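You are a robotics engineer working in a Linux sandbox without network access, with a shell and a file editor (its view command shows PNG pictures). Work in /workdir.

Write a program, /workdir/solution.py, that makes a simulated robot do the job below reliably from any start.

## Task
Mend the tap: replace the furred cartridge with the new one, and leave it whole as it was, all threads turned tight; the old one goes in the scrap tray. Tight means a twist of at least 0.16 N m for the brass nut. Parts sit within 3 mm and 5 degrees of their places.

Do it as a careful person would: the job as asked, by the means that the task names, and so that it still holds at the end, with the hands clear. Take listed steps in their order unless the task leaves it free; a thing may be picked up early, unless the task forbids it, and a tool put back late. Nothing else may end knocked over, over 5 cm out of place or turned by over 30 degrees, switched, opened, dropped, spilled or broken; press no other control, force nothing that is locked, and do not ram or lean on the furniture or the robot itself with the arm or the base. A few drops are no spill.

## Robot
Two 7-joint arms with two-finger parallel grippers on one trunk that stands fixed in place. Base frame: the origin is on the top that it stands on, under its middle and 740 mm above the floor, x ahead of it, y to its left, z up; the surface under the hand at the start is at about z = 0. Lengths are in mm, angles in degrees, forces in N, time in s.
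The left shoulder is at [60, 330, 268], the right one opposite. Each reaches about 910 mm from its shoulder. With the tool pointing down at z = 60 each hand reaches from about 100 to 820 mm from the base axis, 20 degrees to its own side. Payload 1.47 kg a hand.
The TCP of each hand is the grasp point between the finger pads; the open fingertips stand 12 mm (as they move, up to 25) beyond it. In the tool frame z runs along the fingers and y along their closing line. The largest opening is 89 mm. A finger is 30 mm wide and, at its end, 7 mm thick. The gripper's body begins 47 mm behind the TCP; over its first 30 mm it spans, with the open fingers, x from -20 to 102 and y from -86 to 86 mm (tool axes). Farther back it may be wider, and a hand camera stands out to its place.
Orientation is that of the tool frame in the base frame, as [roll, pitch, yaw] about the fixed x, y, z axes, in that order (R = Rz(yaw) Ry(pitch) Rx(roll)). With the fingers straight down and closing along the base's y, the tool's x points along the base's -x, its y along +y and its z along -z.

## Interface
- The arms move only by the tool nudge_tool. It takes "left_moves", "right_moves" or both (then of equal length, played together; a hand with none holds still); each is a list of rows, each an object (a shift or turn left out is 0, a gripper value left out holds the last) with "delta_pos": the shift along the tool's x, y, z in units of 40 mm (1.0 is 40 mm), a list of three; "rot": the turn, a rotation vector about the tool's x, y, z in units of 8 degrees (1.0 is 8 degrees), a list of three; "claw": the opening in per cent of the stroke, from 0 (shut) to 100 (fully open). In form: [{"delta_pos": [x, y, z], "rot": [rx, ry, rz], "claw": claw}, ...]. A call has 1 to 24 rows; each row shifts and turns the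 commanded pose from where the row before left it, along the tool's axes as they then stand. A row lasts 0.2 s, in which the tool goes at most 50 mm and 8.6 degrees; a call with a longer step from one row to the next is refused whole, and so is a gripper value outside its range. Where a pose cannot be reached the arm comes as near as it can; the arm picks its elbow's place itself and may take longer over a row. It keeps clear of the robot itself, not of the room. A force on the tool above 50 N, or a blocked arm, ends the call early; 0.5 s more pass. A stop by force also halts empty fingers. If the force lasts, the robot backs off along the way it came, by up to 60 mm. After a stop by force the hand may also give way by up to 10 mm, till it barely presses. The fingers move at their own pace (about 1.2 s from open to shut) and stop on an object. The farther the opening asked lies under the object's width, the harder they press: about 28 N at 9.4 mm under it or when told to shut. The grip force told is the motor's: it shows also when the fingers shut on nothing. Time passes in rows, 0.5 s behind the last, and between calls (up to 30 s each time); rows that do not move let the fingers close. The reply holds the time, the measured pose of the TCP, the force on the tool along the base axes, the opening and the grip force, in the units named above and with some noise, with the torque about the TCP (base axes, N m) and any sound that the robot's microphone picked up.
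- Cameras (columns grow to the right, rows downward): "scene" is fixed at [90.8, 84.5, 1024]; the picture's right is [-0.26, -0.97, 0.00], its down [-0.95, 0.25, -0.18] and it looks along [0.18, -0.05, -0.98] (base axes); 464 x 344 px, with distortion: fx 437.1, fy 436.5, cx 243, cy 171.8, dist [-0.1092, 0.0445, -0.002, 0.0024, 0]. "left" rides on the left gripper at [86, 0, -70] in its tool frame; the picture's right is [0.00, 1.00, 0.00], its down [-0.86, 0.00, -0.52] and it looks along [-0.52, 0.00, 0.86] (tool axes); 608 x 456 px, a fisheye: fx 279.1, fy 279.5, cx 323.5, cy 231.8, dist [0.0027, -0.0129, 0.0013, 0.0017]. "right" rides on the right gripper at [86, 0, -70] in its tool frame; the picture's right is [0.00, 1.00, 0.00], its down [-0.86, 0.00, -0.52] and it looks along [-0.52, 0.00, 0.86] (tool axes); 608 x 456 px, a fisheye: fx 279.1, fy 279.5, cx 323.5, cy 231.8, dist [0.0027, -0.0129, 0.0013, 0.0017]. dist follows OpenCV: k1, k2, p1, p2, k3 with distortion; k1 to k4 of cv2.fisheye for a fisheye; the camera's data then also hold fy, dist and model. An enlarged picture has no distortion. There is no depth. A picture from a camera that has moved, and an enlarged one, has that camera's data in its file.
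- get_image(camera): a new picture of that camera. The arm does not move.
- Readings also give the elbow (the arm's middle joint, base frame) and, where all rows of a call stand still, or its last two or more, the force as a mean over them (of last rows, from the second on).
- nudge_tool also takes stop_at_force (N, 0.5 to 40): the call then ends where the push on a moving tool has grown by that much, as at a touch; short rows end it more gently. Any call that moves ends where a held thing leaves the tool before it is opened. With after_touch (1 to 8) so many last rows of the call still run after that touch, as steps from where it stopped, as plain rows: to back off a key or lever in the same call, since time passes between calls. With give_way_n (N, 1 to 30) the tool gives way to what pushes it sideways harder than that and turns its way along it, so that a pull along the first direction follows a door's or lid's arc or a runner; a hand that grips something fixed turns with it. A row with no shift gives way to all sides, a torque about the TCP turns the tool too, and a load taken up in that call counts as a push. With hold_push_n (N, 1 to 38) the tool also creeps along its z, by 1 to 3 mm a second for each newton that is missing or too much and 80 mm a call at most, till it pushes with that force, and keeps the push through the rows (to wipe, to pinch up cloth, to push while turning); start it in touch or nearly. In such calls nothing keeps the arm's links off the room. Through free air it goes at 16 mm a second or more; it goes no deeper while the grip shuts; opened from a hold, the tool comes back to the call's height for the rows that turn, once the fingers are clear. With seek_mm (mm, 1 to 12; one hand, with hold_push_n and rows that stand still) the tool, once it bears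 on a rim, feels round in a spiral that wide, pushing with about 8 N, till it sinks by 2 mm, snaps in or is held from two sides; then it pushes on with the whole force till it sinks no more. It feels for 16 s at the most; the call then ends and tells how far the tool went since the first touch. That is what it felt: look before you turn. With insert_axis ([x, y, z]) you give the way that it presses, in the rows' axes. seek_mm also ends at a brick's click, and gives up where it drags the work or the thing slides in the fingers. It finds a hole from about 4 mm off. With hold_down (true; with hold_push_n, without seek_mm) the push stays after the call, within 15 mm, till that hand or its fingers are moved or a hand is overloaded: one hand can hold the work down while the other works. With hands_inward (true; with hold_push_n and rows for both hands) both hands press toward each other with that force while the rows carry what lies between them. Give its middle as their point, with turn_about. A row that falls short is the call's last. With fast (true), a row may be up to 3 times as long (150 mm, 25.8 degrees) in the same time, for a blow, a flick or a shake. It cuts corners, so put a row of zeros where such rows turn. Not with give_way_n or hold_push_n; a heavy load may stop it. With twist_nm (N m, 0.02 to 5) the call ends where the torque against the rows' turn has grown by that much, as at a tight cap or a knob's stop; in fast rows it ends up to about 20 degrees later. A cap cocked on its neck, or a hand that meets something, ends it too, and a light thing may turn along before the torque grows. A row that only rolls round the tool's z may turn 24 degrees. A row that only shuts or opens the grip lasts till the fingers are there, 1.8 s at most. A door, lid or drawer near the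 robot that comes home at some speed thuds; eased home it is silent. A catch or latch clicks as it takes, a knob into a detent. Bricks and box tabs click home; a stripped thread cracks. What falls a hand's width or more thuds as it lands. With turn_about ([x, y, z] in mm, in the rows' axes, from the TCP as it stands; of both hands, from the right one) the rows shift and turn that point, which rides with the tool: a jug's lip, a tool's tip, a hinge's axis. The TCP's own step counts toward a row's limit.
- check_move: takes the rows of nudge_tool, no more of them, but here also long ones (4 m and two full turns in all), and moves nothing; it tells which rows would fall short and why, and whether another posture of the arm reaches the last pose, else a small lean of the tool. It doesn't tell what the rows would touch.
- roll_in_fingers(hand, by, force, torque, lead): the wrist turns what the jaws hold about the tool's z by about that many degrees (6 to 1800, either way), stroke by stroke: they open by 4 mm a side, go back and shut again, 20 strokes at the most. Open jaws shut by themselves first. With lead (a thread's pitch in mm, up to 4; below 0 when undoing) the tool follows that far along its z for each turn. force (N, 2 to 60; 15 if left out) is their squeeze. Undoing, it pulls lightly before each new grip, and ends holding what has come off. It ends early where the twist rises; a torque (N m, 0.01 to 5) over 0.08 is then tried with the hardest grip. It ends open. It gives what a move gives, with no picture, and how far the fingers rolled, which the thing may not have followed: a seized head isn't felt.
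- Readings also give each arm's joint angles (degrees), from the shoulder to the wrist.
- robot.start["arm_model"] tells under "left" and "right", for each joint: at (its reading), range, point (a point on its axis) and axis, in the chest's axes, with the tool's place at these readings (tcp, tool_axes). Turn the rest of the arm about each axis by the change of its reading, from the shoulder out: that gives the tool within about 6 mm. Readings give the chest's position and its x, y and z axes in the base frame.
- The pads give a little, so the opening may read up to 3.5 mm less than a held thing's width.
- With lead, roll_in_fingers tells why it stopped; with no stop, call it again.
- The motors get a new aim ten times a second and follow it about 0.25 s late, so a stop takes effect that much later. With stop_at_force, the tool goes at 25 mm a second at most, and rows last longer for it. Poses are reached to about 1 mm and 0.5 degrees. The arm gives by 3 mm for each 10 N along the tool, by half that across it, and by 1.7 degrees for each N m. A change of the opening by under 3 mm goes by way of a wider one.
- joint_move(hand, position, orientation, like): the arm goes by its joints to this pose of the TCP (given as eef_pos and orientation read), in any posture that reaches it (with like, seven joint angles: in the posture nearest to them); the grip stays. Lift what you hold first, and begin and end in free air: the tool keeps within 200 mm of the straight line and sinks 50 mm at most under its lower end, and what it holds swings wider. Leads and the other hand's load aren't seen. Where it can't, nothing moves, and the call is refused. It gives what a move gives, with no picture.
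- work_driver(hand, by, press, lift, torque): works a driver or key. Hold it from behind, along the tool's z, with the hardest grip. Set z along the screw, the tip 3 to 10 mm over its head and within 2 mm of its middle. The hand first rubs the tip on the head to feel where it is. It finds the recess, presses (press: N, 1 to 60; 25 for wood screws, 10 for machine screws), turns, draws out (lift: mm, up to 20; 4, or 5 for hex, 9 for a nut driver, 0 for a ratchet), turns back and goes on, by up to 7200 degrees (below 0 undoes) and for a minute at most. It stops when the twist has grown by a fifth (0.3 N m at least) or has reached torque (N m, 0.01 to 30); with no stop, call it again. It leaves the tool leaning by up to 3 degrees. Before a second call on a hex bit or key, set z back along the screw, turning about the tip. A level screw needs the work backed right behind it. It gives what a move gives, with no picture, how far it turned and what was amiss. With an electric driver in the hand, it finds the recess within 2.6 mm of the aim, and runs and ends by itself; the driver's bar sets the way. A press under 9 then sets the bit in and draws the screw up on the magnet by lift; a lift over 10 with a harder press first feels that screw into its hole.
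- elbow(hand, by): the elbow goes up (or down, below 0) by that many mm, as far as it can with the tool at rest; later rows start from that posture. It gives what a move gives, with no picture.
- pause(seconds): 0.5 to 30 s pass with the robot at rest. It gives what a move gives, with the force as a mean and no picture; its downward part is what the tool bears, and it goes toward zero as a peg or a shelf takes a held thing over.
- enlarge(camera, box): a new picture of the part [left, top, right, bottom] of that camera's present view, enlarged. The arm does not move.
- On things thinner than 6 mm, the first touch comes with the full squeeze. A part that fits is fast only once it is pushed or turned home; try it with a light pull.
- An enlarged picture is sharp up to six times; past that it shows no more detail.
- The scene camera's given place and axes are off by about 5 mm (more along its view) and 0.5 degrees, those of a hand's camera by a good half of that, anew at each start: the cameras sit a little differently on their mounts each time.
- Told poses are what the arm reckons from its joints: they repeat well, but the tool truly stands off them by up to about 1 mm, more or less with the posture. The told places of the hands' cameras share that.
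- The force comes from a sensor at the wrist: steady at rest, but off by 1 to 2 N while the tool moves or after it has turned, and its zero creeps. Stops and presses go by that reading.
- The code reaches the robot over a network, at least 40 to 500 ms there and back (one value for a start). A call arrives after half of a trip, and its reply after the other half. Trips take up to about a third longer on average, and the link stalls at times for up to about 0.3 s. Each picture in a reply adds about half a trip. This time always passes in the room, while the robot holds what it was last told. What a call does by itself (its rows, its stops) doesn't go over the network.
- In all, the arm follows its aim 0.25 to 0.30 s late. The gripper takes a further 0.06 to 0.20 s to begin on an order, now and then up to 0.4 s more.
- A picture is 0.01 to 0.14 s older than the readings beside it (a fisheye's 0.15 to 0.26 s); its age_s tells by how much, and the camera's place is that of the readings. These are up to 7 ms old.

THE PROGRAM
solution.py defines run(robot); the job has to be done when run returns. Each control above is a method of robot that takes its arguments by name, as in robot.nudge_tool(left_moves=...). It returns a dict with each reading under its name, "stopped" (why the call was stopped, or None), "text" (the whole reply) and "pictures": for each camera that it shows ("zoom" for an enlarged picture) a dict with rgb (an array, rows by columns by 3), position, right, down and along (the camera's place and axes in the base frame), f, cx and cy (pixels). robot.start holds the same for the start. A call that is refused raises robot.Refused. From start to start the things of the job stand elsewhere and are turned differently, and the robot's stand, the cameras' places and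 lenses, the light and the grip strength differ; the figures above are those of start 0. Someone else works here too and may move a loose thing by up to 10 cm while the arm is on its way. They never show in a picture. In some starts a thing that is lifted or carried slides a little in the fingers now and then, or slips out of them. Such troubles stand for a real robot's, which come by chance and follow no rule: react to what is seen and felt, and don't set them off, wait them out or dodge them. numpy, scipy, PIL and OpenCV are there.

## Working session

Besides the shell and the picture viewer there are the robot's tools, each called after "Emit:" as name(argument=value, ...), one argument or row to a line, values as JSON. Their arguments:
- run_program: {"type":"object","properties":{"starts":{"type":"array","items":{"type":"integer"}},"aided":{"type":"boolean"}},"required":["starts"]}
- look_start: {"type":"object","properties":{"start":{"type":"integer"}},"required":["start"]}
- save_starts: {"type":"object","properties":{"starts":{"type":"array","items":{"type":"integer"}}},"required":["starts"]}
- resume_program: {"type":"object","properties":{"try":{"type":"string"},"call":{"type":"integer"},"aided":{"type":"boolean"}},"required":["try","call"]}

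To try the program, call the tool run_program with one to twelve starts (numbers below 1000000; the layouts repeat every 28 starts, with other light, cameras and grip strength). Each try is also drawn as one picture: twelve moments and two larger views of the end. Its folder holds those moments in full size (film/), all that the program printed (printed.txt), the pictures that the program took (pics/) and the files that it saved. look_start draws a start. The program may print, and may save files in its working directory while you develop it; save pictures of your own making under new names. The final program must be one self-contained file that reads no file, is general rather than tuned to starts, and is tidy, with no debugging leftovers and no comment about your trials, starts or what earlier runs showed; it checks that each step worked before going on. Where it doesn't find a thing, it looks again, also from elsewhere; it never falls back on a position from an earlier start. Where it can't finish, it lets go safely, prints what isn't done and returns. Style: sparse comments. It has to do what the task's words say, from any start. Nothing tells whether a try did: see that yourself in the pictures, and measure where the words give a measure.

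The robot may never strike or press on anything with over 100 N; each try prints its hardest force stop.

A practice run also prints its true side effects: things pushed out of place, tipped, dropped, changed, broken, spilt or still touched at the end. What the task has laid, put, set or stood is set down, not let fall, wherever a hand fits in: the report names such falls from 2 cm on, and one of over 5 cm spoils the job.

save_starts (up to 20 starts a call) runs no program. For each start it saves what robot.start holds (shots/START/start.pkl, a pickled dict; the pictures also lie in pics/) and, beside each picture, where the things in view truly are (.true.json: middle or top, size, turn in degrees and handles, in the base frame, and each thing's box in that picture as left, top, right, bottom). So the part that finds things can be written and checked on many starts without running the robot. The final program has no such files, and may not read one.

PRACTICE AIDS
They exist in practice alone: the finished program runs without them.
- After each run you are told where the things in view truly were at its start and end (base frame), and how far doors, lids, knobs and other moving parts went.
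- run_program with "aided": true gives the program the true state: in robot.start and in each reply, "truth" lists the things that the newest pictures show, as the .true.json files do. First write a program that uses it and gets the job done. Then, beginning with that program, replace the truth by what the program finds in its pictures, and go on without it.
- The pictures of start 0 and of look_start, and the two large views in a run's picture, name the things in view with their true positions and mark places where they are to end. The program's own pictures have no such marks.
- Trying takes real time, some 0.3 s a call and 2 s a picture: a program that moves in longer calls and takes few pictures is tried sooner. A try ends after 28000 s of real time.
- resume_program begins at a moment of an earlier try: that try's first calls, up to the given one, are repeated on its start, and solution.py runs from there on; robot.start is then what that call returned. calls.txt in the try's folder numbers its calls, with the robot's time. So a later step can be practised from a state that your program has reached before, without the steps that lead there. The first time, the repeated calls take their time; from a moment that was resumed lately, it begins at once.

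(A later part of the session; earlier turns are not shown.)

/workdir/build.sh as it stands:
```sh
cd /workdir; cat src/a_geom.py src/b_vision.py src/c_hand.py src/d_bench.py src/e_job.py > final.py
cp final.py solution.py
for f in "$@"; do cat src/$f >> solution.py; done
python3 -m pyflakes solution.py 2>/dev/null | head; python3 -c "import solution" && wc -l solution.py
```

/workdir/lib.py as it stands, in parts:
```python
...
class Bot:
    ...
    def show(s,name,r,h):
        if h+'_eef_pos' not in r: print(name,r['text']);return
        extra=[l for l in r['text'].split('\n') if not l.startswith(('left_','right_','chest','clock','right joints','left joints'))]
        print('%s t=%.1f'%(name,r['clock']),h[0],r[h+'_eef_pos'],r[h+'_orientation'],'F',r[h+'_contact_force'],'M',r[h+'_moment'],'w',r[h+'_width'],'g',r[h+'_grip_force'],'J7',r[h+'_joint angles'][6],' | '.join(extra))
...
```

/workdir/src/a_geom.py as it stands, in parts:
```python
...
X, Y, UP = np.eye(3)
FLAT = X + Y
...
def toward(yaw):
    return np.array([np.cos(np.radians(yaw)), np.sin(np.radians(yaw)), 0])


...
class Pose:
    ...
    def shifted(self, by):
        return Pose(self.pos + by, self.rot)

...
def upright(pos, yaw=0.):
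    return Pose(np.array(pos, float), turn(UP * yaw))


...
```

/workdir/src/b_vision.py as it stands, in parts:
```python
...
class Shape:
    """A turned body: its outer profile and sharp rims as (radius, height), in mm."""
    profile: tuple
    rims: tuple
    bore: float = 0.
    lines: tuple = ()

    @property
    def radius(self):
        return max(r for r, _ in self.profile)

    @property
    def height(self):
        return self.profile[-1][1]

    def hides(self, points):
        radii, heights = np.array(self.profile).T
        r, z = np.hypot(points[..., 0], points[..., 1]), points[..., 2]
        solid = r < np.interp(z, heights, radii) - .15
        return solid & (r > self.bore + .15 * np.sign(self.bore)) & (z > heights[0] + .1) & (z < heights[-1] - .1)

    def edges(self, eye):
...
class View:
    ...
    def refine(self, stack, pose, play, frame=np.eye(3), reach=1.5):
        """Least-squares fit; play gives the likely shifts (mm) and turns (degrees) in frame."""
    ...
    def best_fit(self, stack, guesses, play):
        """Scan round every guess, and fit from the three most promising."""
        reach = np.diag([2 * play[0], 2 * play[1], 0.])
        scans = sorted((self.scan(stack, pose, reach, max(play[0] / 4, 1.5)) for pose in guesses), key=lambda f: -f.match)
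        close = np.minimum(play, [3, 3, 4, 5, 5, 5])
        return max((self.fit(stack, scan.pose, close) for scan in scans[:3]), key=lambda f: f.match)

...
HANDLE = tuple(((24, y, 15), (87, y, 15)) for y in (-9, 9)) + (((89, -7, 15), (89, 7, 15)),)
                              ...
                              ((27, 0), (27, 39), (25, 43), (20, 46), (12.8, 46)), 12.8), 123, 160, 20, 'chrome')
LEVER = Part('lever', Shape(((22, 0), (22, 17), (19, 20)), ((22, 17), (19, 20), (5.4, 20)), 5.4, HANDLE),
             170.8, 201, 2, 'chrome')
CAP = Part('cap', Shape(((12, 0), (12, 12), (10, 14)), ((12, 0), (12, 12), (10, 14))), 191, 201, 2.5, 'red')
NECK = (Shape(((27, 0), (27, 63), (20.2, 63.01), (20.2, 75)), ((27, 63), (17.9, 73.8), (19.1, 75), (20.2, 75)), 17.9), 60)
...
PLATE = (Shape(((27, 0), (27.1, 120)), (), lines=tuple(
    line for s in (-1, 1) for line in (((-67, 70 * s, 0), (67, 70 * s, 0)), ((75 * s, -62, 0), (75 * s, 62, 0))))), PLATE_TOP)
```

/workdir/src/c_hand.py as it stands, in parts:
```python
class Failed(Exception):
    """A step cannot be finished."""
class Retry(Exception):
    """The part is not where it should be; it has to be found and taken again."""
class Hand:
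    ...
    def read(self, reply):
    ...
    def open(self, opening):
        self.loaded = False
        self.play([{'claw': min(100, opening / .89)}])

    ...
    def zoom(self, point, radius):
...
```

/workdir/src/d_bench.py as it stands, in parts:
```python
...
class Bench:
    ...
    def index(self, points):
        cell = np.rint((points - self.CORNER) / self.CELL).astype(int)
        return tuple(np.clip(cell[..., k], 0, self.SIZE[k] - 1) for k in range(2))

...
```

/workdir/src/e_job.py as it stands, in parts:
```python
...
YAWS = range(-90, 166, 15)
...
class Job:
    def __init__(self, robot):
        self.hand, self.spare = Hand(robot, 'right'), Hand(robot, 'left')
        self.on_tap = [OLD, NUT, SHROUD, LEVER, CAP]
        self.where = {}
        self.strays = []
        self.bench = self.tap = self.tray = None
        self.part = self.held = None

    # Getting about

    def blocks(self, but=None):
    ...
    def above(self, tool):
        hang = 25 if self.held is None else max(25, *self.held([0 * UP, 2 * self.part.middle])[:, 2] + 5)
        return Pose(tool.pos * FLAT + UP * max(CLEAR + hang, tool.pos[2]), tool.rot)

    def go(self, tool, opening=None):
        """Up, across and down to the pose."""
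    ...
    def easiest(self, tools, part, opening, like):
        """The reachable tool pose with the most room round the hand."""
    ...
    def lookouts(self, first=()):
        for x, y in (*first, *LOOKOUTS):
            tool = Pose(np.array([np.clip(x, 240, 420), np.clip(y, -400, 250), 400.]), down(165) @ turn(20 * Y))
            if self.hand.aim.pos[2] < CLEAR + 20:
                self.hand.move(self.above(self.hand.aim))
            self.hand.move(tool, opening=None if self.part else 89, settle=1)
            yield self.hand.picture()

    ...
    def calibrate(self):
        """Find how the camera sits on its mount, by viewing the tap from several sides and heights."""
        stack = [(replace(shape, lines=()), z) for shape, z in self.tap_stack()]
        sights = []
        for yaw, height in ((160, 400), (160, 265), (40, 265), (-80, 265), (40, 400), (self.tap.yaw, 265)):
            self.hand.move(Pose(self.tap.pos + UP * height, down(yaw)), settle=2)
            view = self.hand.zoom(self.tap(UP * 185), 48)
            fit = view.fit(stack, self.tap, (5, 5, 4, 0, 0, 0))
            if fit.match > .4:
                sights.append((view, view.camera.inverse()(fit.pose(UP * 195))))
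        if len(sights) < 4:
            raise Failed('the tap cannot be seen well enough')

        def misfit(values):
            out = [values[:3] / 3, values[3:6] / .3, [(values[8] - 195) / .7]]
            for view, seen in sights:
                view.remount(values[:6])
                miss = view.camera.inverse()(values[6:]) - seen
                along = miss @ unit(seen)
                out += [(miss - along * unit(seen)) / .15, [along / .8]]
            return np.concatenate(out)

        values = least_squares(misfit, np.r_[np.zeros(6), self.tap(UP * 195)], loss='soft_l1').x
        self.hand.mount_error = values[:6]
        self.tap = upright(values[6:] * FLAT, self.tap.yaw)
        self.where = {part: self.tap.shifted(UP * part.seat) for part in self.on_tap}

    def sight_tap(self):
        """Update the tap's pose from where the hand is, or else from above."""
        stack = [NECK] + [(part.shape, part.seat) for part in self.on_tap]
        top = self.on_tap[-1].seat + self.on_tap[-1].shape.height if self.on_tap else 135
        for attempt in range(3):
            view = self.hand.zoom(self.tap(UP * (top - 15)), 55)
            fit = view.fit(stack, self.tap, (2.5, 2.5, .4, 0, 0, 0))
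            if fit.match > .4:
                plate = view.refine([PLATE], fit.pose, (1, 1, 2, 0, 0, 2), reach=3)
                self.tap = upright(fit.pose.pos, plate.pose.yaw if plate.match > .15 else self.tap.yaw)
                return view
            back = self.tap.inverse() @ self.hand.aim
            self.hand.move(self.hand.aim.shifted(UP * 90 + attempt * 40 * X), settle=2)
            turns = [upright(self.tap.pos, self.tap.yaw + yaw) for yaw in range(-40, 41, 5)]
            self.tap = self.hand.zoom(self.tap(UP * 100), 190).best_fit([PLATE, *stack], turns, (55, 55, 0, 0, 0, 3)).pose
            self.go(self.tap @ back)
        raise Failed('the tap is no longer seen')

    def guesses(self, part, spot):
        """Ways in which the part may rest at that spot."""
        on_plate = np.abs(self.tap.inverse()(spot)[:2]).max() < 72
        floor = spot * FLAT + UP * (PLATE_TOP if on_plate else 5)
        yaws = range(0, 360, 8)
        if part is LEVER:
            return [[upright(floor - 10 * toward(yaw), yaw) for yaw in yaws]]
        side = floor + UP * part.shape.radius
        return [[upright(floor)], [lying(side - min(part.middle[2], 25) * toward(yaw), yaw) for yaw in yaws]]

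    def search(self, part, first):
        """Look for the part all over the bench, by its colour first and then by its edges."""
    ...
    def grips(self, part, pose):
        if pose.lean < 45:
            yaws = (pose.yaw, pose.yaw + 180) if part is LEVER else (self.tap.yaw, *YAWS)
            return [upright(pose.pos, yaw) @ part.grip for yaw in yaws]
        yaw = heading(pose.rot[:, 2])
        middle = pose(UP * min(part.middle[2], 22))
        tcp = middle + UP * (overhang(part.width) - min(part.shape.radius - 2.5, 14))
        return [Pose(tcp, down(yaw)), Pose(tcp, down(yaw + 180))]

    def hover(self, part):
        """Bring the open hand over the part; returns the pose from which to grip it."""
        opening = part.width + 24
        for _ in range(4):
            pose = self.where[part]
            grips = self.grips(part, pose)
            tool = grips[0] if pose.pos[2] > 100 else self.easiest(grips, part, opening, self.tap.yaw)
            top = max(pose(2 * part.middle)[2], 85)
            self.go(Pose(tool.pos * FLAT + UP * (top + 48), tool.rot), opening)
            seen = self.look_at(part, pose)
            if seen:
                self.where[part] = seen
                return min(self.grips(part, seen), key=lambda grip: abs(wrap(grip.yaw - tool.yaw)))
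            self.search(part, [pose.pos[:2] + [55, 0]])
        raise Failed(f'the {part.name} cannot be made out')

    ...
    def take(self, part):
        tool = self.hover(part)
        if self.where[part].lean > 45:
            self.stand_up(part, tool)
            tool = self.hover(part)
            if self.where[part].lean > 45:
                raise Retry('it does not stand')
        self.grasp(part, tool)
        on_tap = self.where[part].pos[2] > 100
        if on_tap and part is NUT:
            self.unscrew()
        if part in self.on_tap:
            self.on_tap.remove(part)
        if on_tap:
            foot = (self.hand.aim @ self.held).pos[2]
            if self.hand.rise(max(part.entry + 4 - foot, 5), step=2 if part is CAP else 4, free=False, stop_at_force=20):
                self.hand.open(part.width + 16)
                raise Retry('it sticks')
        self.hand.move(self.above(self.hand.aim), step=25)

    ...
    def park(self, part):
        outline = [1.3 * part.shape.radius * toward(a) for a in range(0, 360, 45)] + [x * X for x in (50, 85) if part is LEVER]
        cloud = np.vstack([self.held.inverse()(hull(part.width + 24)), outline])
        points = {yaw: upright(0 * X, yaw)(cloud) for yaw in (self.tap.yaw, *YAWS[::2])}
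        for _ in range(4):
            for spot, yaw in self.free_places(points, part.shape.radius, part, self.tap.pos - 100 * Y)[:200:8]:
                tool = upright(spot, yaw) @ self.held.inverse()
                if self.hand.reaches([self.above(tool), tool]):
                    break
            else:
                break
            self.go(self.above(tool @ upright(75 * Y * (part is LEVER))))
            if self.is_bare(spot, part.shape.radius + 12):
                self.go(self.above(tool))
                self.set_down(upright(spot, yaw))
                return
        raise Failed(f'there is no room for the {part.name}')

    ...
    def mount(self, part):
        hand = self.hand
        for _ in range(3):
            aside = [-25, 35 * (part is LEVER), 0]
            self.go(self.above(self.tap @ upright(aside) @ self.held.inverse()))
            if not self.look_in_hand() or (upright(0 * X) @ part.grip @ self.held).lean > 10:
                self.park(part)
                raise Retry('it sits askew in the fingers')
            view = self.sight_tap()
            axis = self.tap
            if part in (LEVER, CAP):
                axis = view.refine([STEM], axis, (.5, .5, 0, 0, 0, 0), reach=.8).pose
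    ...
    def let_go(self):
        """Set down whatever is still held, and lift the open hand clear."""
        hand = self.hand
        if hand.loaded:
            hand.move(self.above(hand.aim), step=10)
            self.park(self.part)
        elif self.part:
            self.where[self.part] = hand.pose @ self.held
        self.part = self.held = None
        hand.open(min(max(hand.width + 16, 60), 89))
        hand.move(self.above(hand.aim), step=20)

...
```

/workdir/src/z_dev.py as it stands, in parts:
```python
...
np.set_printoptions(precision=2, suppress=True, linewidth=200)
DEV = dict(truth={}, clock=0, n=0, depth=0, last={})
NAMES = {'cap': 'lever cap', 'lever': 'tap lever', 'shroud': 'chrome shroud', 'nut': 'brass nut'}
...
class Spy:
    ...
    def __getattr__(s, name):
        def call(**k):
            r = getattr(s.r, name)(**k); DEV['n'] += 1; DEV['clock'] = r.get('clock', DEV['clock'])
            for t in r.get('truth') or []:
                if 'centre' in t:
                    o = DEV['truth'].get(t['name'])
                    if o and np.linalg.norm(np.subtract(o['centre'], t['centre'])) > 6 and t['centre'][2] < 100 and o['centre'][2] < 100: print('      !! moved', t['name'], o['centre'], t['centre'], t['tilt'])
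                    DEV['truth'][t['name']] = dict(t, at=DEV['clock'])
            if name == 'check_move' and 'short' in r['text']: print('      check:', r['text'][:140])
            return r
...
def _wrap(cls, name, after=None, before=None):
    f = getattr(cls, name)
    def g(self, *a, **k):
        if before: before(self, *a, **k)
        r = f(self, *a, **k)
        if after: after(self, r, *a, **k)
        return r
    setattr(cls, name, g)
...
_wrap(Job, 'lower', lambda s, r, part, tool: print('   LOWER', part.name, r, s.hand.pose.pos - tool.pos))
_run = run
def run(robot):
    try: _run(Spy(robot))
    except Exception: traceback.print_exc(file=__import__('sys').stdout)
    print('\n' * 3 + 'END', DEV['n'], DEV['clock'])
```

View /workdir/v/a.png

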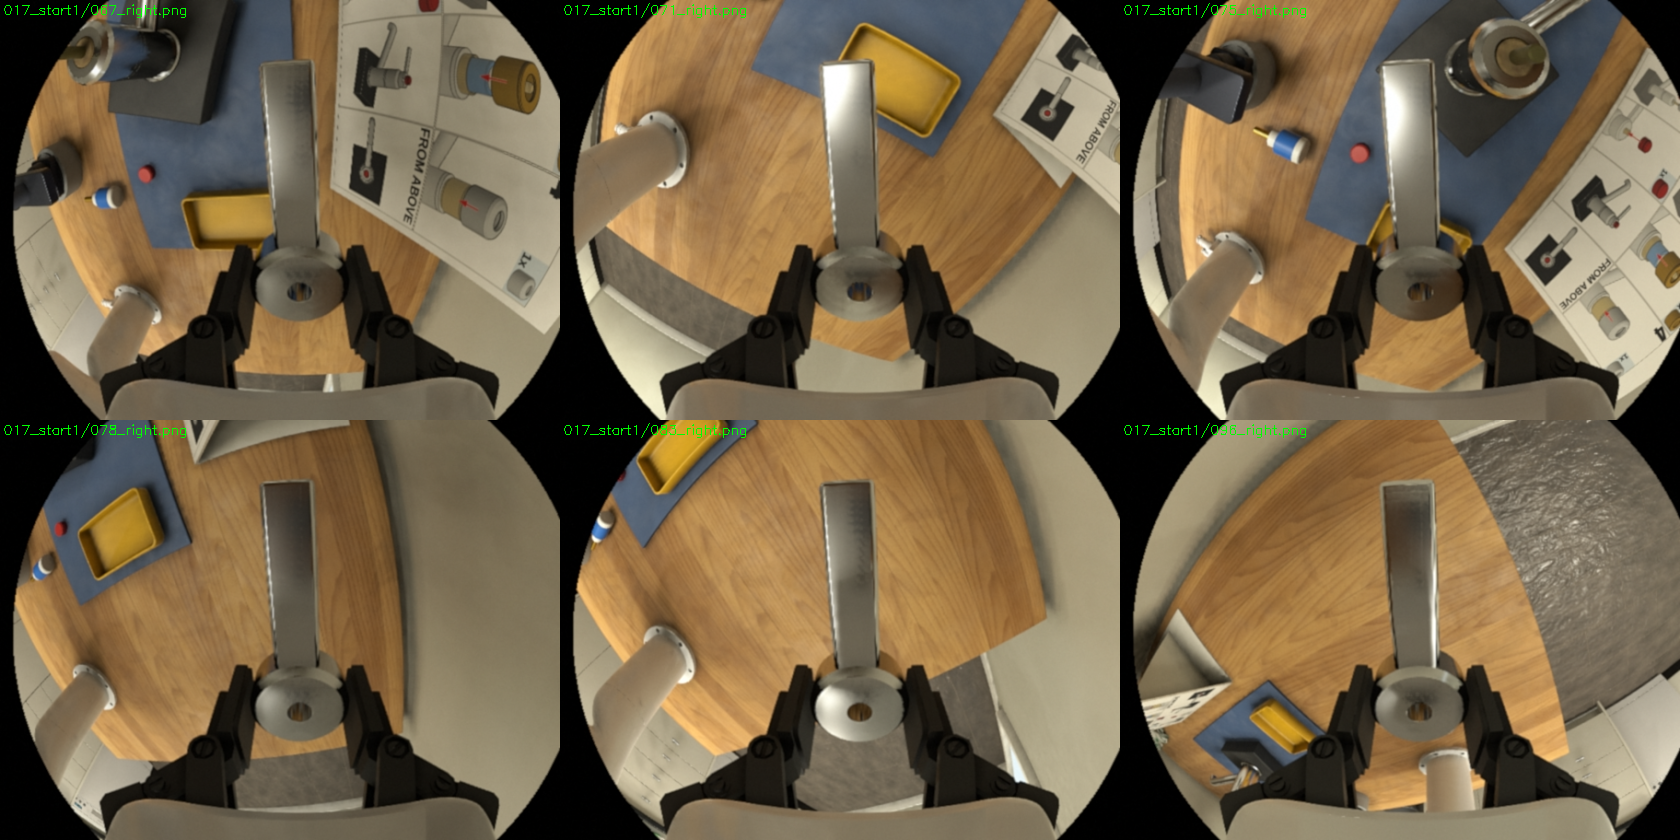

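```bash
cd /workdir; cp -r src src_017; python3 - <<'EOF'
import re
def sub(f, a, b, n=1):
    s=open(f).read(); assert s.count(a)>=1, (f,a); open(f,'w').write(s.replace(a,b) if n==0 else s.replace(a,b,n))
V='src/b_vision.py'; J='src/e_job.py'
sub(V,"""    lines: tuple = ()

""","""    lines: tuple = ()
    bar: tuple = ((0, 0, 0), (0, 0, 0))

""")
sub(V,"""        return solid & (r > self.bore + .15 * np.sign(self.bore)) & (z > heights[0] + .1) & (z < heights[-1] - .1)
""","""        solid &= (r > self.bore + .15 * np.sign(self.bore)) & (z > heights[0] + .1) & (z < heights[-1] - .1)
        return solid | ((points > self.bar[0]) & (points < self.bar[1])).all(-1)
""")
sub(V,"""((22, 17), (19, 20), (5.4, 20)), 5.4, HANDLE),
             170.8""","""((22, 17), (19, 20), (5.4, 20)), 5.4, HANDLE,
                            ((22, -8.8, 2), (88, 8.8, 14.8))), 170.8""")
s=open(J).read()
a=s.index("    def sight_tap(self):"); b=s.index("    def guesses(")
s=s[:a]+'''    def place_tap(self, pose):
        self.tap = upright(pose.pos * FLAT, pose.yaw)
        self.where.update({part: self.tap.shifted(UP * part.seat) for part in self.on_tap})

    def sight_tap(self):
        """Update the tap's pose from close by; returns the view."""
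        stack = [NECK] + [(part.shape, part.seat) for part in self.on_tap]
        view = self.hand.zoom(self.tap(UP * (stack[-1][1] + stack[-1][0].height - 15)), 55)
        fit = view.fit(stack, self.tap, (2.5, 2.5, .4, 0, 0, 0))
        if fit.match < .27:
            self.tap_lost = True
            raise Retry('the tap is not where it was')
        plate = view.refine([PLATE], fit.pose, (1, 1, 2, 0, 0, 2), reach=3)
        self.place_tap(Pose(fit.pose.pos, plate.pose.rot if plate.match > .15 else self.tap.rot))
        return view

    def find_tap_again(self):
        stack = [PLATE, NECK] + [(part.shape, part.seat) for part in self.on_tap]
        turns = [upright(self.tap.pos, self.tap.yaw + yaw) for yaw in range(-40, 41, 5)]
        for _ in self.lookouts([self.tap.pos[:2] + [55, 0]]):
            fit = self.hand.zoom(self.tap(UP * 100), 200).best_fit(stack, turns, (55, 55, 0, 0, 0, 3))
            if fit.match > .3:
                self.place_tap(fit.pose)
                self.tap_lost = False
                return
        raise Failed('the tap is no longer seen')

'''+s[b:]
open(J,'w').write(s)
sub(J,"""        self.tap = upright(values[6:] * FLAT, self.tap.yaw)
        self.where = {part: self.tap.shifted(UP * part.seat) for part in self.on_tap}
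""","""        self.place_tap(Pose(values[6:], self.tap.rot))
""")
sub(J,"""        self.part = self.held = None

    # Getting""","""        self.part = self.held = None
        self.tap_lost = False

    # Getting""")
sub(J,"""(self.tap.yaw, *YAWS)
            return""","""(pose.yaw, self.tap.yaw, *YAWS)
            return""")
sub(J,"""        for _ in range(4):
            pose = self.where[part]
            grips = self.grips(part, pose)
            tool = grips[0] if pose.pos[2] > 100 else self.easiest(grips, part, opening, self.tap.yaw)
""","""        for _ in range(4):
            if self.tap_lost:
                self.find_tap_again()
            pose = self.where[part]
            grips = self.grips(part, pose)
            tool = grips[0] if pose.pos[2] > 100 else self.easiest(grips, part, opening, pose.yaw)
""")
sub(J,"""            self.search(part, [pose.pos[:2] + [55, 0]])
""","""            if part in self.on_tap:
                self.tap_lost = True
            else:
                self.search(part, [pose.pos[:2] + [55, 0]])
""")
sub(J,"""        outline = [1.3 * part.shape.radius * toward(a) for a in range(0, 360, 45)] + [x * X for x in (50, 85) if part is LEVER]
""","""        outline = [r * part.shape.radius * toward(a) for a in range(0, 360, 45) for r in (.5, 1.3)]
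        outline += [x * X for x in (50, 85) if part is LEVER]
""")
sub(J,"""            self.go(self.above(tool @ upright(75 * Y * (part is LEVER))))
""","""            past_handle = [tool @ upright(side * Y * (part is LEVER)) for side in (-120, 120)]
            self.go(self.above(min(past_handle, key=lambda pose: np.linalg.norm(pose.pos[:2] - [300, -100]))))
""")
sub(J,"aside = [-25, 35 * (part is LEVER), 0]","aside = [-25, 48 * (part is LEVER), 0]")
sub(J,"""        elif self.part:
            self.where[self.part] = hand.pose @ self.held
""","""        elif self.part:
            below = (hand.pose @ self.held).pos * FLAT
            over_tap = np.linalg.norm(below - self.tap.pos) < 15
            self.where[self.part] = self.tap.shifted(UP * self.part.seat) if over_tap else upright(below, hand.pose.yaw)
""")
sub(J,"        return [[upright(floor)], [","        return [[upright(floor, self.tap.yaw)], [")
D='src/z_dev.py'
sub(D,"if o and np.linalg.norm(np.subtract(o['centre'], t['centre'])) > 6 and t['centre'][2] < 100 and o['centre'][2] < 100:","if o and np.linalg.norm(np.subtract(o['centre'], t['centre'])) > 6 and t['name'] != DEV.get('held'):")
sub(D,"_run = run","_wrap(Job, 'grasp', lambda s, r, part, tool: DEV.update(held=NAMES.get(part.name, part.name)))\n_wrap(Job, 'release', lambda s, r: DEV.update(held=None))\n_run = run")
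sub(D,"""    print('\\n' * 3 + 'END', DEV['n'], DEV['clock'])""","""    print('\\n'.join(['.' * 99] * 24)); print('\\n'.join(DEV['notes'][-12:])); print('END', DEV['n'], DEV['clock'])""")
sub(D,"DEV = dict(","""_print = print
def print(*a, **k):
    t = ' '.join(map(str, a))
    if 'trying again' in t or t.startswith('Stopped') or '!!' in t or 'BARE False' in t: DEV['notes'].append('%d %s' % (DEV['n'], t.strip()[:130]))
    _print(*a, **k)
DEV = dict(notes=[], """)
sub(D,"traceback.print_exc(file=__import__('sys').stdout)","traceback.print_exc(file=__import__('sys').stdout); DEV['notes'].append('CRASH ' + traceback.format_exc()[-400:])")
sub(D,"print('\\n'.join(['.' * 99] * 24)); print('\\n'.join(DEV['notes'][-12:]));","_print('\\n'.join([' ' * 99] * 26)); _print('\\n'.join(DEV['notes'][-12:]));")
EOF
sh build.sh z_dev.py
cat > show.sh <<'EOF'
# show.sh RUN from to
cut -c1-${W:-230} runs/$1/printed.txt | awk '/^      fit/ && $NF<0.33 && !/lean 0.0/ {next} {print}' | sed 's/stopped in row \([0-9]*\) (right hand): FORCE.*/FSTOP \1/; s/  */ /g' | awk -v a=$2 -v b=$3 '/^ ?[0-9]+ [0-9.]+ [rl] /{n=$1} n>=a && n<=b && NF {print}'
EOF
```

```text
1171 solution.py
```

Emit:
run_program(
  starts=[1,3,4,5,7,8,9,10,11,12,13,28],
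  aided=true,
)

```text
start 1: the program ran to its end; ended at 496 s after 276 calls; force stops 0; side effects: none; picture: runs/018_start1/film.png
truly, at the start (base frame, mm): mixer tap middle [276.0, 178.0, 72.0], turned -104.0 degrees; new cartridge middle [95.0, -58.0, 17.0], turned -88.0 degrees; chrome shroud middle [264.0, 132.0, 146.0], turned -104.0 degrees; tap lever middle [273.0, 165.0, 181.0], turned -104.0 degrees; lever cap middle [264.0, 132.0, 198.0], turned -104.0 degrees; scrap tray top [331.0, -94.0, 12.0], turned -87.0 degrees; mixer tap leaflet middle [564.0, 157.0, 133.0], turned -91.0 degrees; scrap tray middle [331.0, -94.0, 22.0], turned -87.0 degrees; blue work board middle [285.0, 125.0, 4.0], turned -87.0 degrees
truly, at the end (base frame, mm): mixer tap middle [317.0, 47.0, 81.0], turned -102.0 degrees; new cartridge middle [292.0, 3.0, 167.0], turned -124.0 degrees; chrome shroud middle [277.0, -215.0, 23.0], turned -60.0 degrees; tap lever middle [366.0, -34.0, 18.0], turned -65.0 degrees; brass nut middle [294.0, 3.0, 157.0], turned -118.0 degrees; lever cap middle [207.0, -30.0, 15.0], turned -104.0 degrees; furred cartridge middle [337.0, -128.0, 54.0], turned -116.0 degrees; scrap tray top [335.0, -135.0, 12.0], turned -92.0 degrees; mixer tap leaflet middle [564.0, 157.0, 133.0], turned -91.0 degrees
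                   
                                                                                                   
                                                                                                   
                                                                                                   
                                                                                                   
                                                                                                   
                                                                                                   
                                                                                                   
                                                                                                   
                                                                                                   
                                                                                                   
                                                                                                   
                                                                                                   
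                                                                                                   
                                                                                                   
                                                                                                   
                                                                                                   
219 !! moved new cartridge [265.0, 127.0, 159.0] [263.0, 124.0, 235.0] 4
220 !! moved mixer tap [271.0, 165.0, 145.0] [265.0, 150.0, 157.0] 3
220 !! moved new cartridge [263.0, 124.0, 235.0] [260.0, 107.0, 247.0] 3
223 !! moved mixer tap [265.0, 150.0, 157.0] [316.0, 47.0, 81.0] 10
223 !! moved new cartridge [260.0, 107.0, 247.0] [291.0, 3.0, 167.0] 9
223 !! moved tap lever [348.0, 28.0, 18.0] [365.0, -34.0, 18.0] 8
223 !! moved furred cartridge [332.0, -101.0, 54.0] [337.0, -128.0, 54.0] 0
223 !! moved scrap tray [330.0, -101.0, 22.0] [335.0, -135.0, 22.0] 0
223 nut: it slipped out of the fingers; trying again
268 !! moved new cartridge [291.0, 3.0, 167.0] [301.0, 10.0, 169.0] 7
270 !! moved new cartridge [301.0, 10.0, 169.0] [292.0, 3.0, 167.0] 9
273 Stopped: the nut cannot be made out. Not done: fit the nut, fit the shroud, fit the lever, fit the cap
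END 276 496.4

start 3: the program ran to its end; ended at 481 s after 299 calls; force stops 0; side effects: none; picture: runs/018_start3/film.png
truly, at the start (base frame, mm): mixer tap middle [294.0, 254.0, 72.0], turned -71.0 degrees; new cartridge middle [197.0, -41.0, 50.0], turned 105.0 degrees; chrome shroud middle [309.0, 209.0, 146.0], turned -71.0 degrees; tap lever middle [298.0, 241.0, 181.0], turned -71.0 degrees; lever cap middle [309.0, 209.0, 198.0], turned -71.0 degrees; scrap tray top [329.0, 30.0, 12.0], turned -86.0 degrees; mixer tap leaflet middle [563.0, 272.0, 133.0], turned -90.0 degrees
truly, at the end (base frame, mm): mixer tap middle [294.0, 255.0, 72.0], turned -71.0 degrees; new cartridge middle [309.0, 211.0, 159.0], turned 106.0 degrees; chrome shroud middle [309.0, 211.0, 146.0], turned -71.0 degrees; tap lever middle [298.0, 243.0, 181.0], turned -71.0 degrees; lever cap middle [110.0, 183.0, 7.0], turned -91.0 degrees; furred cartridge middle [329.0, 33.0, 54.0], turned -86.0 degrees; scrap tray top [329.0, 30.0, 12.0], turned -86.0 degrees
      
                                                                                                   
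                                                                                                   
                                                                                                   
                                                                                                   
                                                                                                   
                                                                                                   
                                                                                                   
                                                                                                   
                                                                                                   
                                                                                                   
                                                                                                   
                                                                                                   
                                                                                                   
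                                                                                                   
                                                                                                   
                                                                                                   
                                                                                                   
                                                                                                   
                                                                                                   
                                                                                                   
                                                                                                   
                                                                                                   
                                                                                                   
263 !! moved lever cap [144.0, 96.0, 7.0] [110.0, 183.0, 7.0] 0
265 cap: the fingers did not close on it; trying again
296 Stopped: the cap is out of reach. Not done: fit the cap
END 299 480.6

start 4: the program ran to its end; ended at 657 s after 392 calls; force stops 0; side effects: none; picture: runs/018_start4/film.png
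truly, at the start (base frame, mm): mixer tap middle [337.0, 124.0, 72.0], turned -71.0 degrees; new cartridge middle [150.0, -64.0, 17.0], turned 93.0 degrees; chrome shroud middle [353.0, 79.0, 146.0], turned -71.0 degrees; tap lever middle [342.0, 111.0, 181.0], turned -71.0 degrees; lever cap middle [353.0, 79.0, 198.0], turned -71.0 degrees; scrap tray top [385.0, -133.0, 12.0], turned -86.0 degrees; scrap tray middle [385.0, -133.0, 22.0], turned -86.0 degrees; blue work board middle [334.0, 84.0, 4.0], turned -86.0 degrees; mixer tap leaflet middle [615.0, 80.0, 133.0], turned -90.0 degrees
truly, at the end (base frame, mm): mixer tap middle [330.0, 113.0, 72.0], turned -71.0 degrees; new cartridge middle [345.0, 68.0, 159.0], turned -18.0 degrees; chrome shroud middle [324.0, -252.0, 23.0], turned -71.0 degrees; tap lever middle [185.0, 64.0, 10.0], turned -120.0 degrees; brass nut middle [346.0, 68.0, 144.0], turned 26.0 degrees; lever cap middle [264.0, -61.0, 15.0], turned -119.0 degrees; furred cartridge middle [386.0, -133.0, 54.0], turned -85.0 degrees; scrap tray top [385.0, -134.0, 12.0], turned -86.0 degrees; blue work board middle [334.0, 83.0, 4.0], turned -86.0 degrees; mixer tap leaflet middle [615.0, 80.0, 133.0], turned -90.0 degrees; scrap tray middle [385.0, -134.0, 22.0], turned -86.0 degrees
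                                                                                      
                                                                                                   
                                                                                                   
                                                                                                   
                                                                                                   
                                                                                                   
                                                                                                   
                                                                                                   
                                                                                                   
                                                                                                   
                                                                                                   
                                                                                                   
                                                                                                   
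                                                                                                   
                                                                                                   
                                                                                                   
                                                                                                   
                                                                                                   
                                                                                                   
                                                                                                   
                                                                                                   
                                                                                                   
388 nut: the nut does not draw tight; trying again
389 !! moved mixer tap [337.0, 124.0, 72.0] [330.0, 113.0, 72.0] 0
389 !! moved new cartridge [353.0, 78.0, 159.0] [345.0, 68.0, 159.0] 0
389 Stopped: it slipped out of the fingers. Not done: fit the nut, fit the shroud, fit the lever, fit the cap
END 392 656.8

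start 5: the program ran to its end; ended at 586 s after 269 calls; force stops 0; side effects: none; picture: runs/018_start5/film.png
truly, at the start (base frame, mm): mixer tap middle [379.0, 247.0, 72.0], turned -85.0 degrees; new cartridge middle [230.0, 8.0, 50.0], turned -106.0 degrees; chrome shroud middle [384.0, 200.0, 146.0], turned -85.0 degrees; tap lever middle [381.0, 234.0, 181.0], turned -85.0 degrees; lever cap middle [384.0, 200.0, 198.0], turned -85.0 degrees; scrap tray top [411.0, 30.0, 12.0], turned -92.0 degrees; scrap tray middle [411.0, 30.0, 22.0], turned -92.0 degrees; mixer tap leaflet middle [609.0, 110.0, 133.0], turned -88.0 degrees; blue work board middle [346.0, 151.0, 4.0], turned -87.0 degrees
truly, at the end (base frame, mm): mixer tap middle [379.0, 246.0, 72.0], turned -85.0 degrees; new cartridge middle [383.0, 198.0, 159.0], turned -105.0 degrees; chrome shroud middle [383.0, 199.0, 146.0], turned -91.0 degrees; tap lever middle [382.0, 232.0, 181.0], turned -88.0 degrees; lever cap middle [383.0, 199.0, 198.0], turned -85.0 degrees; furred cartridge middle [412.0, 29.0, 54.0], turned -91.0 degrees; scrap tray top [411.0, 29.0, 12.0], turned -92.0 degrees; blue work board middle [346.0, 150.0, 4.0], turned -87.0 degrees; mixer tap leaflet middle [609.0, 110.0, 133.0], turned -88.0 degrees; scrap tray middle [411.0, 29.0, 22.0], turned -92.0 degrees
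                                                                                    
                                                                                                   
                                                                                                   
                                                                                                   
                                                                                                   
                                                                                                   
                                                                                                   
                                                                                                   
                                                                                                   
                                                                                                   
                                                                                                   
                                                                                                   
                                                                                                   
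                                                                                                   
                                                                                                   
                                                                                                   
                                                                                                   
                                                                                                   
                                                                                                   
                                                                                                   
                                                                                                   
                                                                                                   
                                                                                                   
                                                                                                   
                                                                                                   

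END 269 586.0

start 7: the program ran to its end; ended at 540 s after 290 calls; force stops 0; side effects: none; picture: runs/018_start7/film.png
truly, at the start (base frame, mm): mixer tap middle [279.0, 140.0, 72.0], turned -62.0 degrees; new cartridge middle [182.0, -37.0, 50.0], turned -179.0 degrees; chrome shroud middle [301.0, 98.0, 146.0], turned -62.0 degrees; tap lever middle [286.0, 129.0, 181.0], turned -62.0 degrees; lever cap middle [301.0, 98.0, 198.0], turned -62.0 degrees; scrap tray top [337.0, -123.0, 12.0], turned -87.0 degrees; scrap tray middle [337.0, -123.0, 22.0], turned -87.0 degrees; mixer tap leaflet middle [565.0, 80.0, 133.0], turned -90.0 degrees; blue work board middle [292.0, 95.0, 4.0], turned -87.0 degrees
truly, at the end (base frame, mm): mixer tap middle [280.0, 141.0, 72.0], turned -62.0 degrees; new cartridge middle [302.0, 100.0, 159.0], turned -179.0 degrees; chrome shroud middle [302.0, 100.0, 146.0], turned -62.0 degrees; tap lever middle [407.0, -334.0, 10.0], turned -38.0 degrees; lever cap middle [287.0, -252.0, 7.0], turned -62.0 degrees; furred cartridge middle [337.0, -121.0, 54.0], turned -60.0 degrees; scrap tray top [337.0, -122.0, 12.0], turned -87.0 degrees
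                 
                                                                                                   
                                                                                                   
                                                                                                   
                                                                                                   
                                                                                                   
                                                                                                   
                                                                                                   
                                                                                                   
                                                                                                   
                                                                                                   
                                                                                                   
                                                                                                   
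                                                                                                   
                                                                                                   
                                                                                                   
                                                                                                   
                                                                                                   
                                                                                                   
                                                                                                   
                                                                                                   
                                                                                                   
                                                                                                   
237 !! moved tap lever [368.0, -246.0, 10.0] [381.0, -346.0, 10.0] 0
239 !! moved tap lever [380.0, -345.0, 8.0] [411.0, -330.0, 8.0] 9
239 lever: the fingers did not close on it; trying again
287 Stopped: the lever was not found. Not done: fit the lever, fit the cap
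END 290 540.0

start 8: the program ran to its end; ended at 569 s after 336 calls; force stops 0; side effects: none; picture: runs/018_start8/film.png
truly, at the start (base frame, mm): mixer tap middle [335.0, 243.0, 72.0], turned -88.0 degrees; new cartridge middle [327.0, 45.0, 50.0], turned -17.0 degrees; chrome shroud middle [337.0, 196.0, 146.0], turned -88.0 degrees; tap lever middle [336.0, 230.0, 181.0], turned -88.0 degrees; lever cap middle [337.0, 196.0, 198.0], turned -88.0 degrees; scrap tray top [215.0, -11.0, 12.0], turned 74.0 degrees; mixer tap leaflet middle [615.0, 130.0, 133.0], turned -90.0 degrees; blue work board middle [336.0, 144.0, 4.0], turned -89.0 degrees; scrap tray middle [215.0, -11.0, 22.0], turned 74.0 degrees
truly, at the end (base frame, mm): mixer tap middle [335.0, 243.0, 72.0], turned -88.0 degrees; new cartridge middle [337.0, 196.0, 159.0], turned 28.0 degrees; chrome shroud middle [337.0, 196.0, 146.0], turned -88.0 degrees; tap lever middle [336.0, 230.0, 181.0], turned -89.0 degrees; lever cap middle [337.0, 196.0, 198.0], turned -89.0 degrees; furred cartridge middle [213.0, -10.0, 54.0], turned -75.0 degrees; scrap tray top [215.0, -11.0, 12.0], turned 74.0 degrees; blue work board middle [336.0, 144.0, 4.0], turned -89.0 degrees; mixer tap leaflet middle [615.0, 130.0, 133.0], turned -90.0 degrees; scrap tray middle [215.0, -11.0, 22.0], turned 74.0 degrees
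                                                                                    
                                                                                                   
                                                                                                   
                                                                                                   
                                                                                                   
                                                                                                   
                                                                                                   
                                                                                                   
                                                                                                   
                                                                                                   
                                                                                                   
                                                                                                   
                                                                                                   
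                                                                                                   
                                                                                                   
                                                                                                   
                                                                                                   
                                                                                                   
                                                                                                   
                                                                                                   
                                                                                                   
                                                                                                   
                                                                                                   
243 !! moved tap lever [390.0, -42.0, 18.0] [394.0, 50.0, 18.0] 0
245 lever: the fingers did not close on it; trying again
275 lever: it is not home; trying again
314 cap: it is not home; trying again
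END 336 568.7

start 9: the program ran to its end; ended at 551 s after 377 calls; force stops 0; side effects: none; picture: runs/018_start9/film.png
truly, at the start (base frame, mm): mixer tap middle [314.0, 140.0, 72.0], turned -94.0 degrees; new cartridge middle [126.0, -88.0, 42.0], turned 49.0 degrees; chrome shroud middle [310.0, 93.0, 146.0], turned -94.0 degrees; tap lever middle [313.0, 127.0, 181.0], turned -94.0 degrees; lever cap middle [310.0, 93.0, 198.0], turned -94.0 degrees; scrap tray top [348.0, -113.0, 12.0], turned -88.0 degrees; scrap tray middle [348.0, -113.0, 22.0], turned -88.0 degrees; mixer tap leaflet middle [565.0, 80.0, 133.0], turned -90.0 degrees; blue work board middle [304.0, 105.0, 4.0], turned -88.0 degrees
truly, at the end (base frame, mm): mixer tap middle [306.0, 124.0, 72.0], turned -92.0 degrees; new cartridge middle [304.0, 76.0, 159.0], turned 133.0 degrees; chrome shroud middle [410.0, -252.0, 23.0], turned -119.0 degrees; tap lever middle [281.0, -222.0, 10.0], turned -58.0 degrees; brass nut middle [304.0, 77.0, 145.0], turned 137.0 degrees; lever cap middle [215.0, -48.0, 15.0], turned -118.0 degrees; furred cartridge middle [349.0, -111.0, 54.0], turned -89.0 degrees; scrap tray top [348.0, -113.0, 12.0], turned -88.0 degrees; blue work board middle [305.0, 105.0, 4.0], turned -88.0 degrees; mixer tap leaflet middle [565.0, 80.0, 133.0], turned -90.0 degrees; scrap tray middle [348.0, -113.0, 22.0], turned -88.0 degrees
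                                 
                                                                                                   
                                                                                                   
                                                                                                   
                                                                                                   
                                                                                                   
                                                                                                   
                                                                                                   
                                                                                                   
                                                                                                   
                                                                                                   
                                                                                                   
                                                                                                   
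                                                                                                   
                                                                                                   
                                                                                                   
                                                                                                   
                                                                                                   
                                                                                                   
                                                                                                   
                                                                                                   
                                                                                                   
175 nut: it slipped out of the fingers; trying again
373 nut: the nut does not draw tight; trying again
374 !! moved mixer tap [314.0, 141.0, 72.0] [306.0, 124.0, 72.0] 0
374 !! moved new cartridge [311.0, 94.0, 159.0] [304.0, 76.0, 159.0] 0
374 Stopped: it slipped out of the fingers. Not done: fit the nut, fit the shroud, fit the lever, fit the cap
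END 377 550.6

start 10: the program ran to its end; ended at 576 s after 287 calls; force stops 0; side effects: none; picture: runs/018_start10/film.png
truly, at the start (base frame, mm): mixer tap middle [383.0, 189.0, 72.0], turned -94.0 degrees; new cartridge middle [276.0, -41.0, 50.0], turned 30.0 degrees; chrome shroud middle [380.0, 142.0, 146.0], turned -94.0 degrees; tap lever middle [382.0, 176.0, 181.0], turned -94.0 degrees; lever cap middle [380.0, 142.0, 198.0], turned -94.0 degrees; scrap tray top [380.0, -40.0, 12.0], turned -90.0 degrees; scrap tray middle [380.0, -40.0, 22.0], turned -90.0 degrees; mixer tap leaflet middle [615.0, 180.0, 133.0], turned -90.0 degrees; blue work board middle [345.0, 180.0, 4.0], turned -90.0 degrees
truly, at the end (base frame, mm): mixer tap middle [383.0, 189.0, 72.0], turned -94.0 degrees; new cartridge middle [379.0, 141.0, 159.0], turned -50.0 degrees; chrome shroud middle [378.0, 141.0, 146.0], turned -95.0 degrees; tap lever middle [381.0, 175.0, 181.0], turned -94.0 degrees; lever cap middle [379.0, 141.0, 198.0], turned -36.0 degrees; furred cartridge middle [380.0, -40.0, 54.0], turned -90.0 degrees; scrap tray top [380.0, -40.0, 12.0], turned -90.0 degrees; blue work board middle [345.0, 180.0, 4.0], turned -90.0 degrees; mixer tap leaflet middle [615.0, 180.0, 133.0], turned -90.0 degrees; scrap tray middle [380.0, -40.0, 22.0], turned -90.0 degrees
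                                                                
                                                                                                   
                                                                                                   
                                                                                                   
                                                                                                   
                                                                                                   
                                                                                                   
                                                                                                   
                                                                                                   
                                                                                                   
                                                                                                   
                                                                                                   
                                                                                                   
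                                                                                                   
                                                                                                   
                                                                                                   
                                                                                                   
                                                                                                   
                                                                                                   
                                                                                                   
                                                                                                   
                                                                                                   
                                                                                                   
                                                                                                   
255 !! moved lever cap [252.0, 24.0, 15.0] [288.0, -67.0, 15.0] 0
257 cap: the fingers did not close on it; trying again
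END 287 576.1

start 11: the program ran to its end; ended at 732 s after 399 calls; force stops 0; side effects: none; picture: runs/018_start11/film.png
truly, at the start (base frame, mm): mixer tap middle [258.0, 91.0, 72.0], turned -76.0 degrees; new cartridge middle [205.0, -220.0, 50.0], turned -48.0 degrees; chrome shroud middle [269.0, 45.0, 146.0], turned -76.0 degrees; tap lever middle [261.0, 78.0, 181.0], turned -76.0 degrees; lever cap middle [269.0, 45.0, 198.0], turned -76.0 degrees; scrap tray top [351.0, -188.0, 12.0], turned -84.0 degrees; scrap tray middle [351.0, -188.0, 22.0], turned -84.0 degrees; mixer tap leaflet middle [565.0, 30.0, 133.0], turned -90.0 degrees; blue work board middle [295.0, 28.0, 4.0], turned -84.0 degrees
truly, at the end (base frame, mm): mixer tap middle [261.0, 85.0, 72.0], turned -76.0 degrees; new cartridge middle [273.0, 39.0, 159.0], turned -49.0 degrees; chrome shroud middle [273.0, 39.0, 146.0], turned -33.0 degrees; tap lever middle [265.0, 72.0, 181.0], turned -76.0 degrees; lever cap middle [273.0, 39.0, 198.0], turned -76.0 degrees; furred cartridge middle [355.0, -192.0, 54.0], turned -84.0 degrees; scrap tray top [355.0, -194.0, 12.0], turned -84.0 degrees; blue work board middle [299.0, 21.0, 4.0], turned -84.0 degrees; mixer tap leaflet middle [565.0, 30.0, 133.0], turned -90.0 degrees; scrap tray middle [355.0, -194.0, 22.0], turned -84.0 degrees
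      
                                                                                                   
                                                                                                   
                                                                                                   
                                                                                                   
                                                                                                   
                                                                                                   
                                                                                                   
                                                                                                   
                                                                                                   
                                                                                                   
                                                                                                   
                                                                                                   
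                                                                                                   
                                                                                                   
                                                                                                   
                                                                                                   
                                                                                                   
                                                                                                   
                                                                                                   
                                                                                                   
                                                                                                   
                                                                                                   
                                                                                                   
                                                                                                   
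229 nut: it is not home; trying again
341 shroud: it is not home; trying again
END 399 732.1

start 12: the program ran to its end; ended at 1219 s after 562 calls; force stops 0; side effects: none; picture: runs/018_start12/film.png
truly, at the start (base frame, mm): mixer tap middle [369.0, 139.0, 72.0], turned -93.0 degrees; new cartridge middle [212.0, -55.0, 50.0], turned -37.0 degrees; chrome shroud middle [367.0, 92.0, 146.0], turned -93.0 degrees; tap lever middle [369.0, 126.0, 181.0], turned -93.0 degrees; lever cap middle [367.0, 92.0, 198.0], turned -93.0 degrees; scrap tray top [405.0, -78.0, 12.0], turned 43.0 degrees; scrap tray middle [405.0, -78.0, 22.0], turned 43.0 degrees; mixer tap leaflet middle [615.0, 30.0, 133.0], turned -90.0 degrees; blue work board middle [338.0, 35.0, 4.0], turned -93.0 degrees
truly, at the end (base frame, mm): mixer tap middle [370.0, 139.0, 72.0], turned -93.0 degrees; new cartridge middle [368.0, 92.0, 159.0], turned -72.0 degrees; chrome shroud middle [368.0, 92.0, 146.0], turned -93.0 degrees; tap lever middle [389.0, 118.0, 180.0], turned -130.0 degrees; lever cap middle [265.0, -58.0, 15.0], turned -60.0 degrees; furred cartridge middle [408.0, -77.0, 54.0], turned -100.0 degrees; scrap tray top [406.0, -78.0, 12.0], turned 43.0 degrees; scrap tray middle [406.0, -78.0, 22.0], turned 43.0 degrees; blue work board middle [338.0, 35.0, 4.0], turned -93.0 degrees; mixer tap leaflet middle [615.0, 30.0, 133.0], turned -90.0 degrees
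            
                                                                                                   
                                                                                                   
                                                                                                   
                                                                                                   
                                                                                                   
                                                                                                   
                                                                                                   
                                                                                                   
                                                                                                   
                                                                                                   
                                                                                                   
                                                                                                   
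                                                                                                   
                                                                                                   
                                                                                                   
                                                                                                   
                                                                                                   
                                                                                                   
                                                                                                   
                                                                                                   
                                                                                                   
33 cap: it slipped out of the fingers; trying again
194 nut: it slipped out of the fingers; trying again
381 cap: it does not go on; trying again
425 cap: it does not go on; trying again
469 cap: it does not go on; trying again
513 cap: it does not go on; trying again
557 cap: it does not go on; trying again
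559 Stopped: the cap cannot be handled. Not done: fit the cap
END 562 1218.6

start 13: the program ran to its end; ended at 536 s after 271 calls; force stops 0; side effects: none; picture: runs/018_start13/film.png
truly, at the start (base frame, mm): mixer tap middle [298.0, 117.0, 72.0], turned -87.0 degrees; new cartridge middle [354.0, -79.0, 50.0], turned 59.0 degrees; chrome shroud middle [301.0, 69.0, 146.0], turned -87.0 degrees; tap lever middle [299.0, 104.0, 181.0], turned -87.0 degrees; lever cap middle [301.0, 69.0, 198.0], turned -87.0 degrees; scrap tray top [237.0, -117.0, 12.0], turned 100.0 degrees; mixer tap leaflet middle [562.0, 67.0, 133.0], turned -91.0 degrees; scrap tray middle [237.0, -117.0, 22.0], turned 100.0 degrees; blue work board middle [286.0, 35.0, 4.0], turned -84.0 degrees
truly, at the end (base frame, mm): mixer tap middle [299.0, 116.0, 72.0], turned -87.0 degrees; new cartridge middle [301.0, 68.0, 159.0], turned 2.0 degrees; chrome shroud middle [301.0, 68.0, 146.0], turned -87.0 degrees; tap lever middle [299.0, 103.0, 181.0], turned -88.0 degrees; lever cap middle [301.0, 68.0, 198.0], turned -87.0 degrees; furred cartridge middle [236.0, -117.0, 54.0], turned -80.0 degrees; scrap tray top [237.0, -118.0, 12.0], turned 100.0 degrees; blue work board middle [286.0, 34.0, 4.0], turned -84.0 degrees; mixer tap leaflet middle [562.0, 67.0, 133.0], turned -91.0 degrees; scrap tray middle [237.0, -118.0, 22.0], turned 100.0 degrees
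                                                                                    
                                                                                                   
                                                                                                   
                                                                                                   
                                                                                                   
                                                                                                   
                                                                                                   
                                                                                                   
                                                                                                   
                                                                                                   
                                                                                                   
                                                                                                   
                                                                                                   
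                                                                                                   
                                                                                                   
                                                                                                   
                                                                                                   
                                                                                                   
                                                                                                   
                                                                                                   
                                                                                                   
                                                                                                   
                                                                                                   
                                                                                                   
                                                                                                   

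END 271 535.6

start 28: the program ran to its end; ended at 581 s after 270 calls; force stops 0; side effects: none; picture: runs/018_start28/film.png
truly, at the start (base frame, mm): mixer tap middle [321.0, 179.0, 72.0], turned -96.0 degrees; new cartridge middle [377.0, -71.0, 50.0], turned 25.0 degrees; chrome shroud middle [316.0, 131.0, 146.0], turned -96.0 degrees; tap lever middle [320.0, 165.0, 181.0], turned -96.0 degrees; lever cap middle [316.0, 131.0, 198.0], turned -96.0 degrees; scrap tray top [267.0, -156.0, 12.0], turned 79.0 degrees; scrap tray middle [267.0, -156.0, 22.0], turned 79.0 degrees; blue work board middle [343.0, 94.0, 4.0], turned -89.0 degrees; mixer tap leaflet middle [612.0, 118.0, 133.0], turned -91.0 degrees
truly, at the end (base frame, mm): mixer tap middle [320.0, 179.0, 72.0], turned -96.0 degrees; new cartridge middle [315.0, 132.0, 159.0], turned 27.0 degrees; chrome shroud middle [315.0, 132.0, 146.0], turned -96.0 degrees; tap lever middle [318.0, 166.0, 181.0], turned -95.0 degrees; lever cap middle [315.0, 131.0, 198.0], turned -96.0 degrees; furred cartridge middle [265.0, -155.0, 54.0], turned -101.0 degrees; scrap tray top [266.0, -156.0, 12.0], turned 79.0 degrees; blue work board middle [343.0, 94.0, 4.0], turned -89.0 degrees; mixer tap leaflet middle [612.0, 118.0, 133.0], turned -91.0 degrees; scrap tray middle [266.0, -156.0, 22.0], turned 79.0 degrees
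                                                                                    
                                                                                                   
                                                                                                   
                                                                                                   
                                                                                                   
                                                                                                   
                                                                                                   
                                                                                                   
                                                                                                   
                                                                                                   
                                                                                                   
                                                                                                   
                                                                                                   
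                                                                                                   
                                                                                                   
                                                                                                   
                                                                                                   
                                                                                                   
                                                                                                   
                                                                                                   
                                                                                                   
                                                                                                   
                                                                                                   
                                                                                                   
                                                                                                   

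END 270 580.5
```

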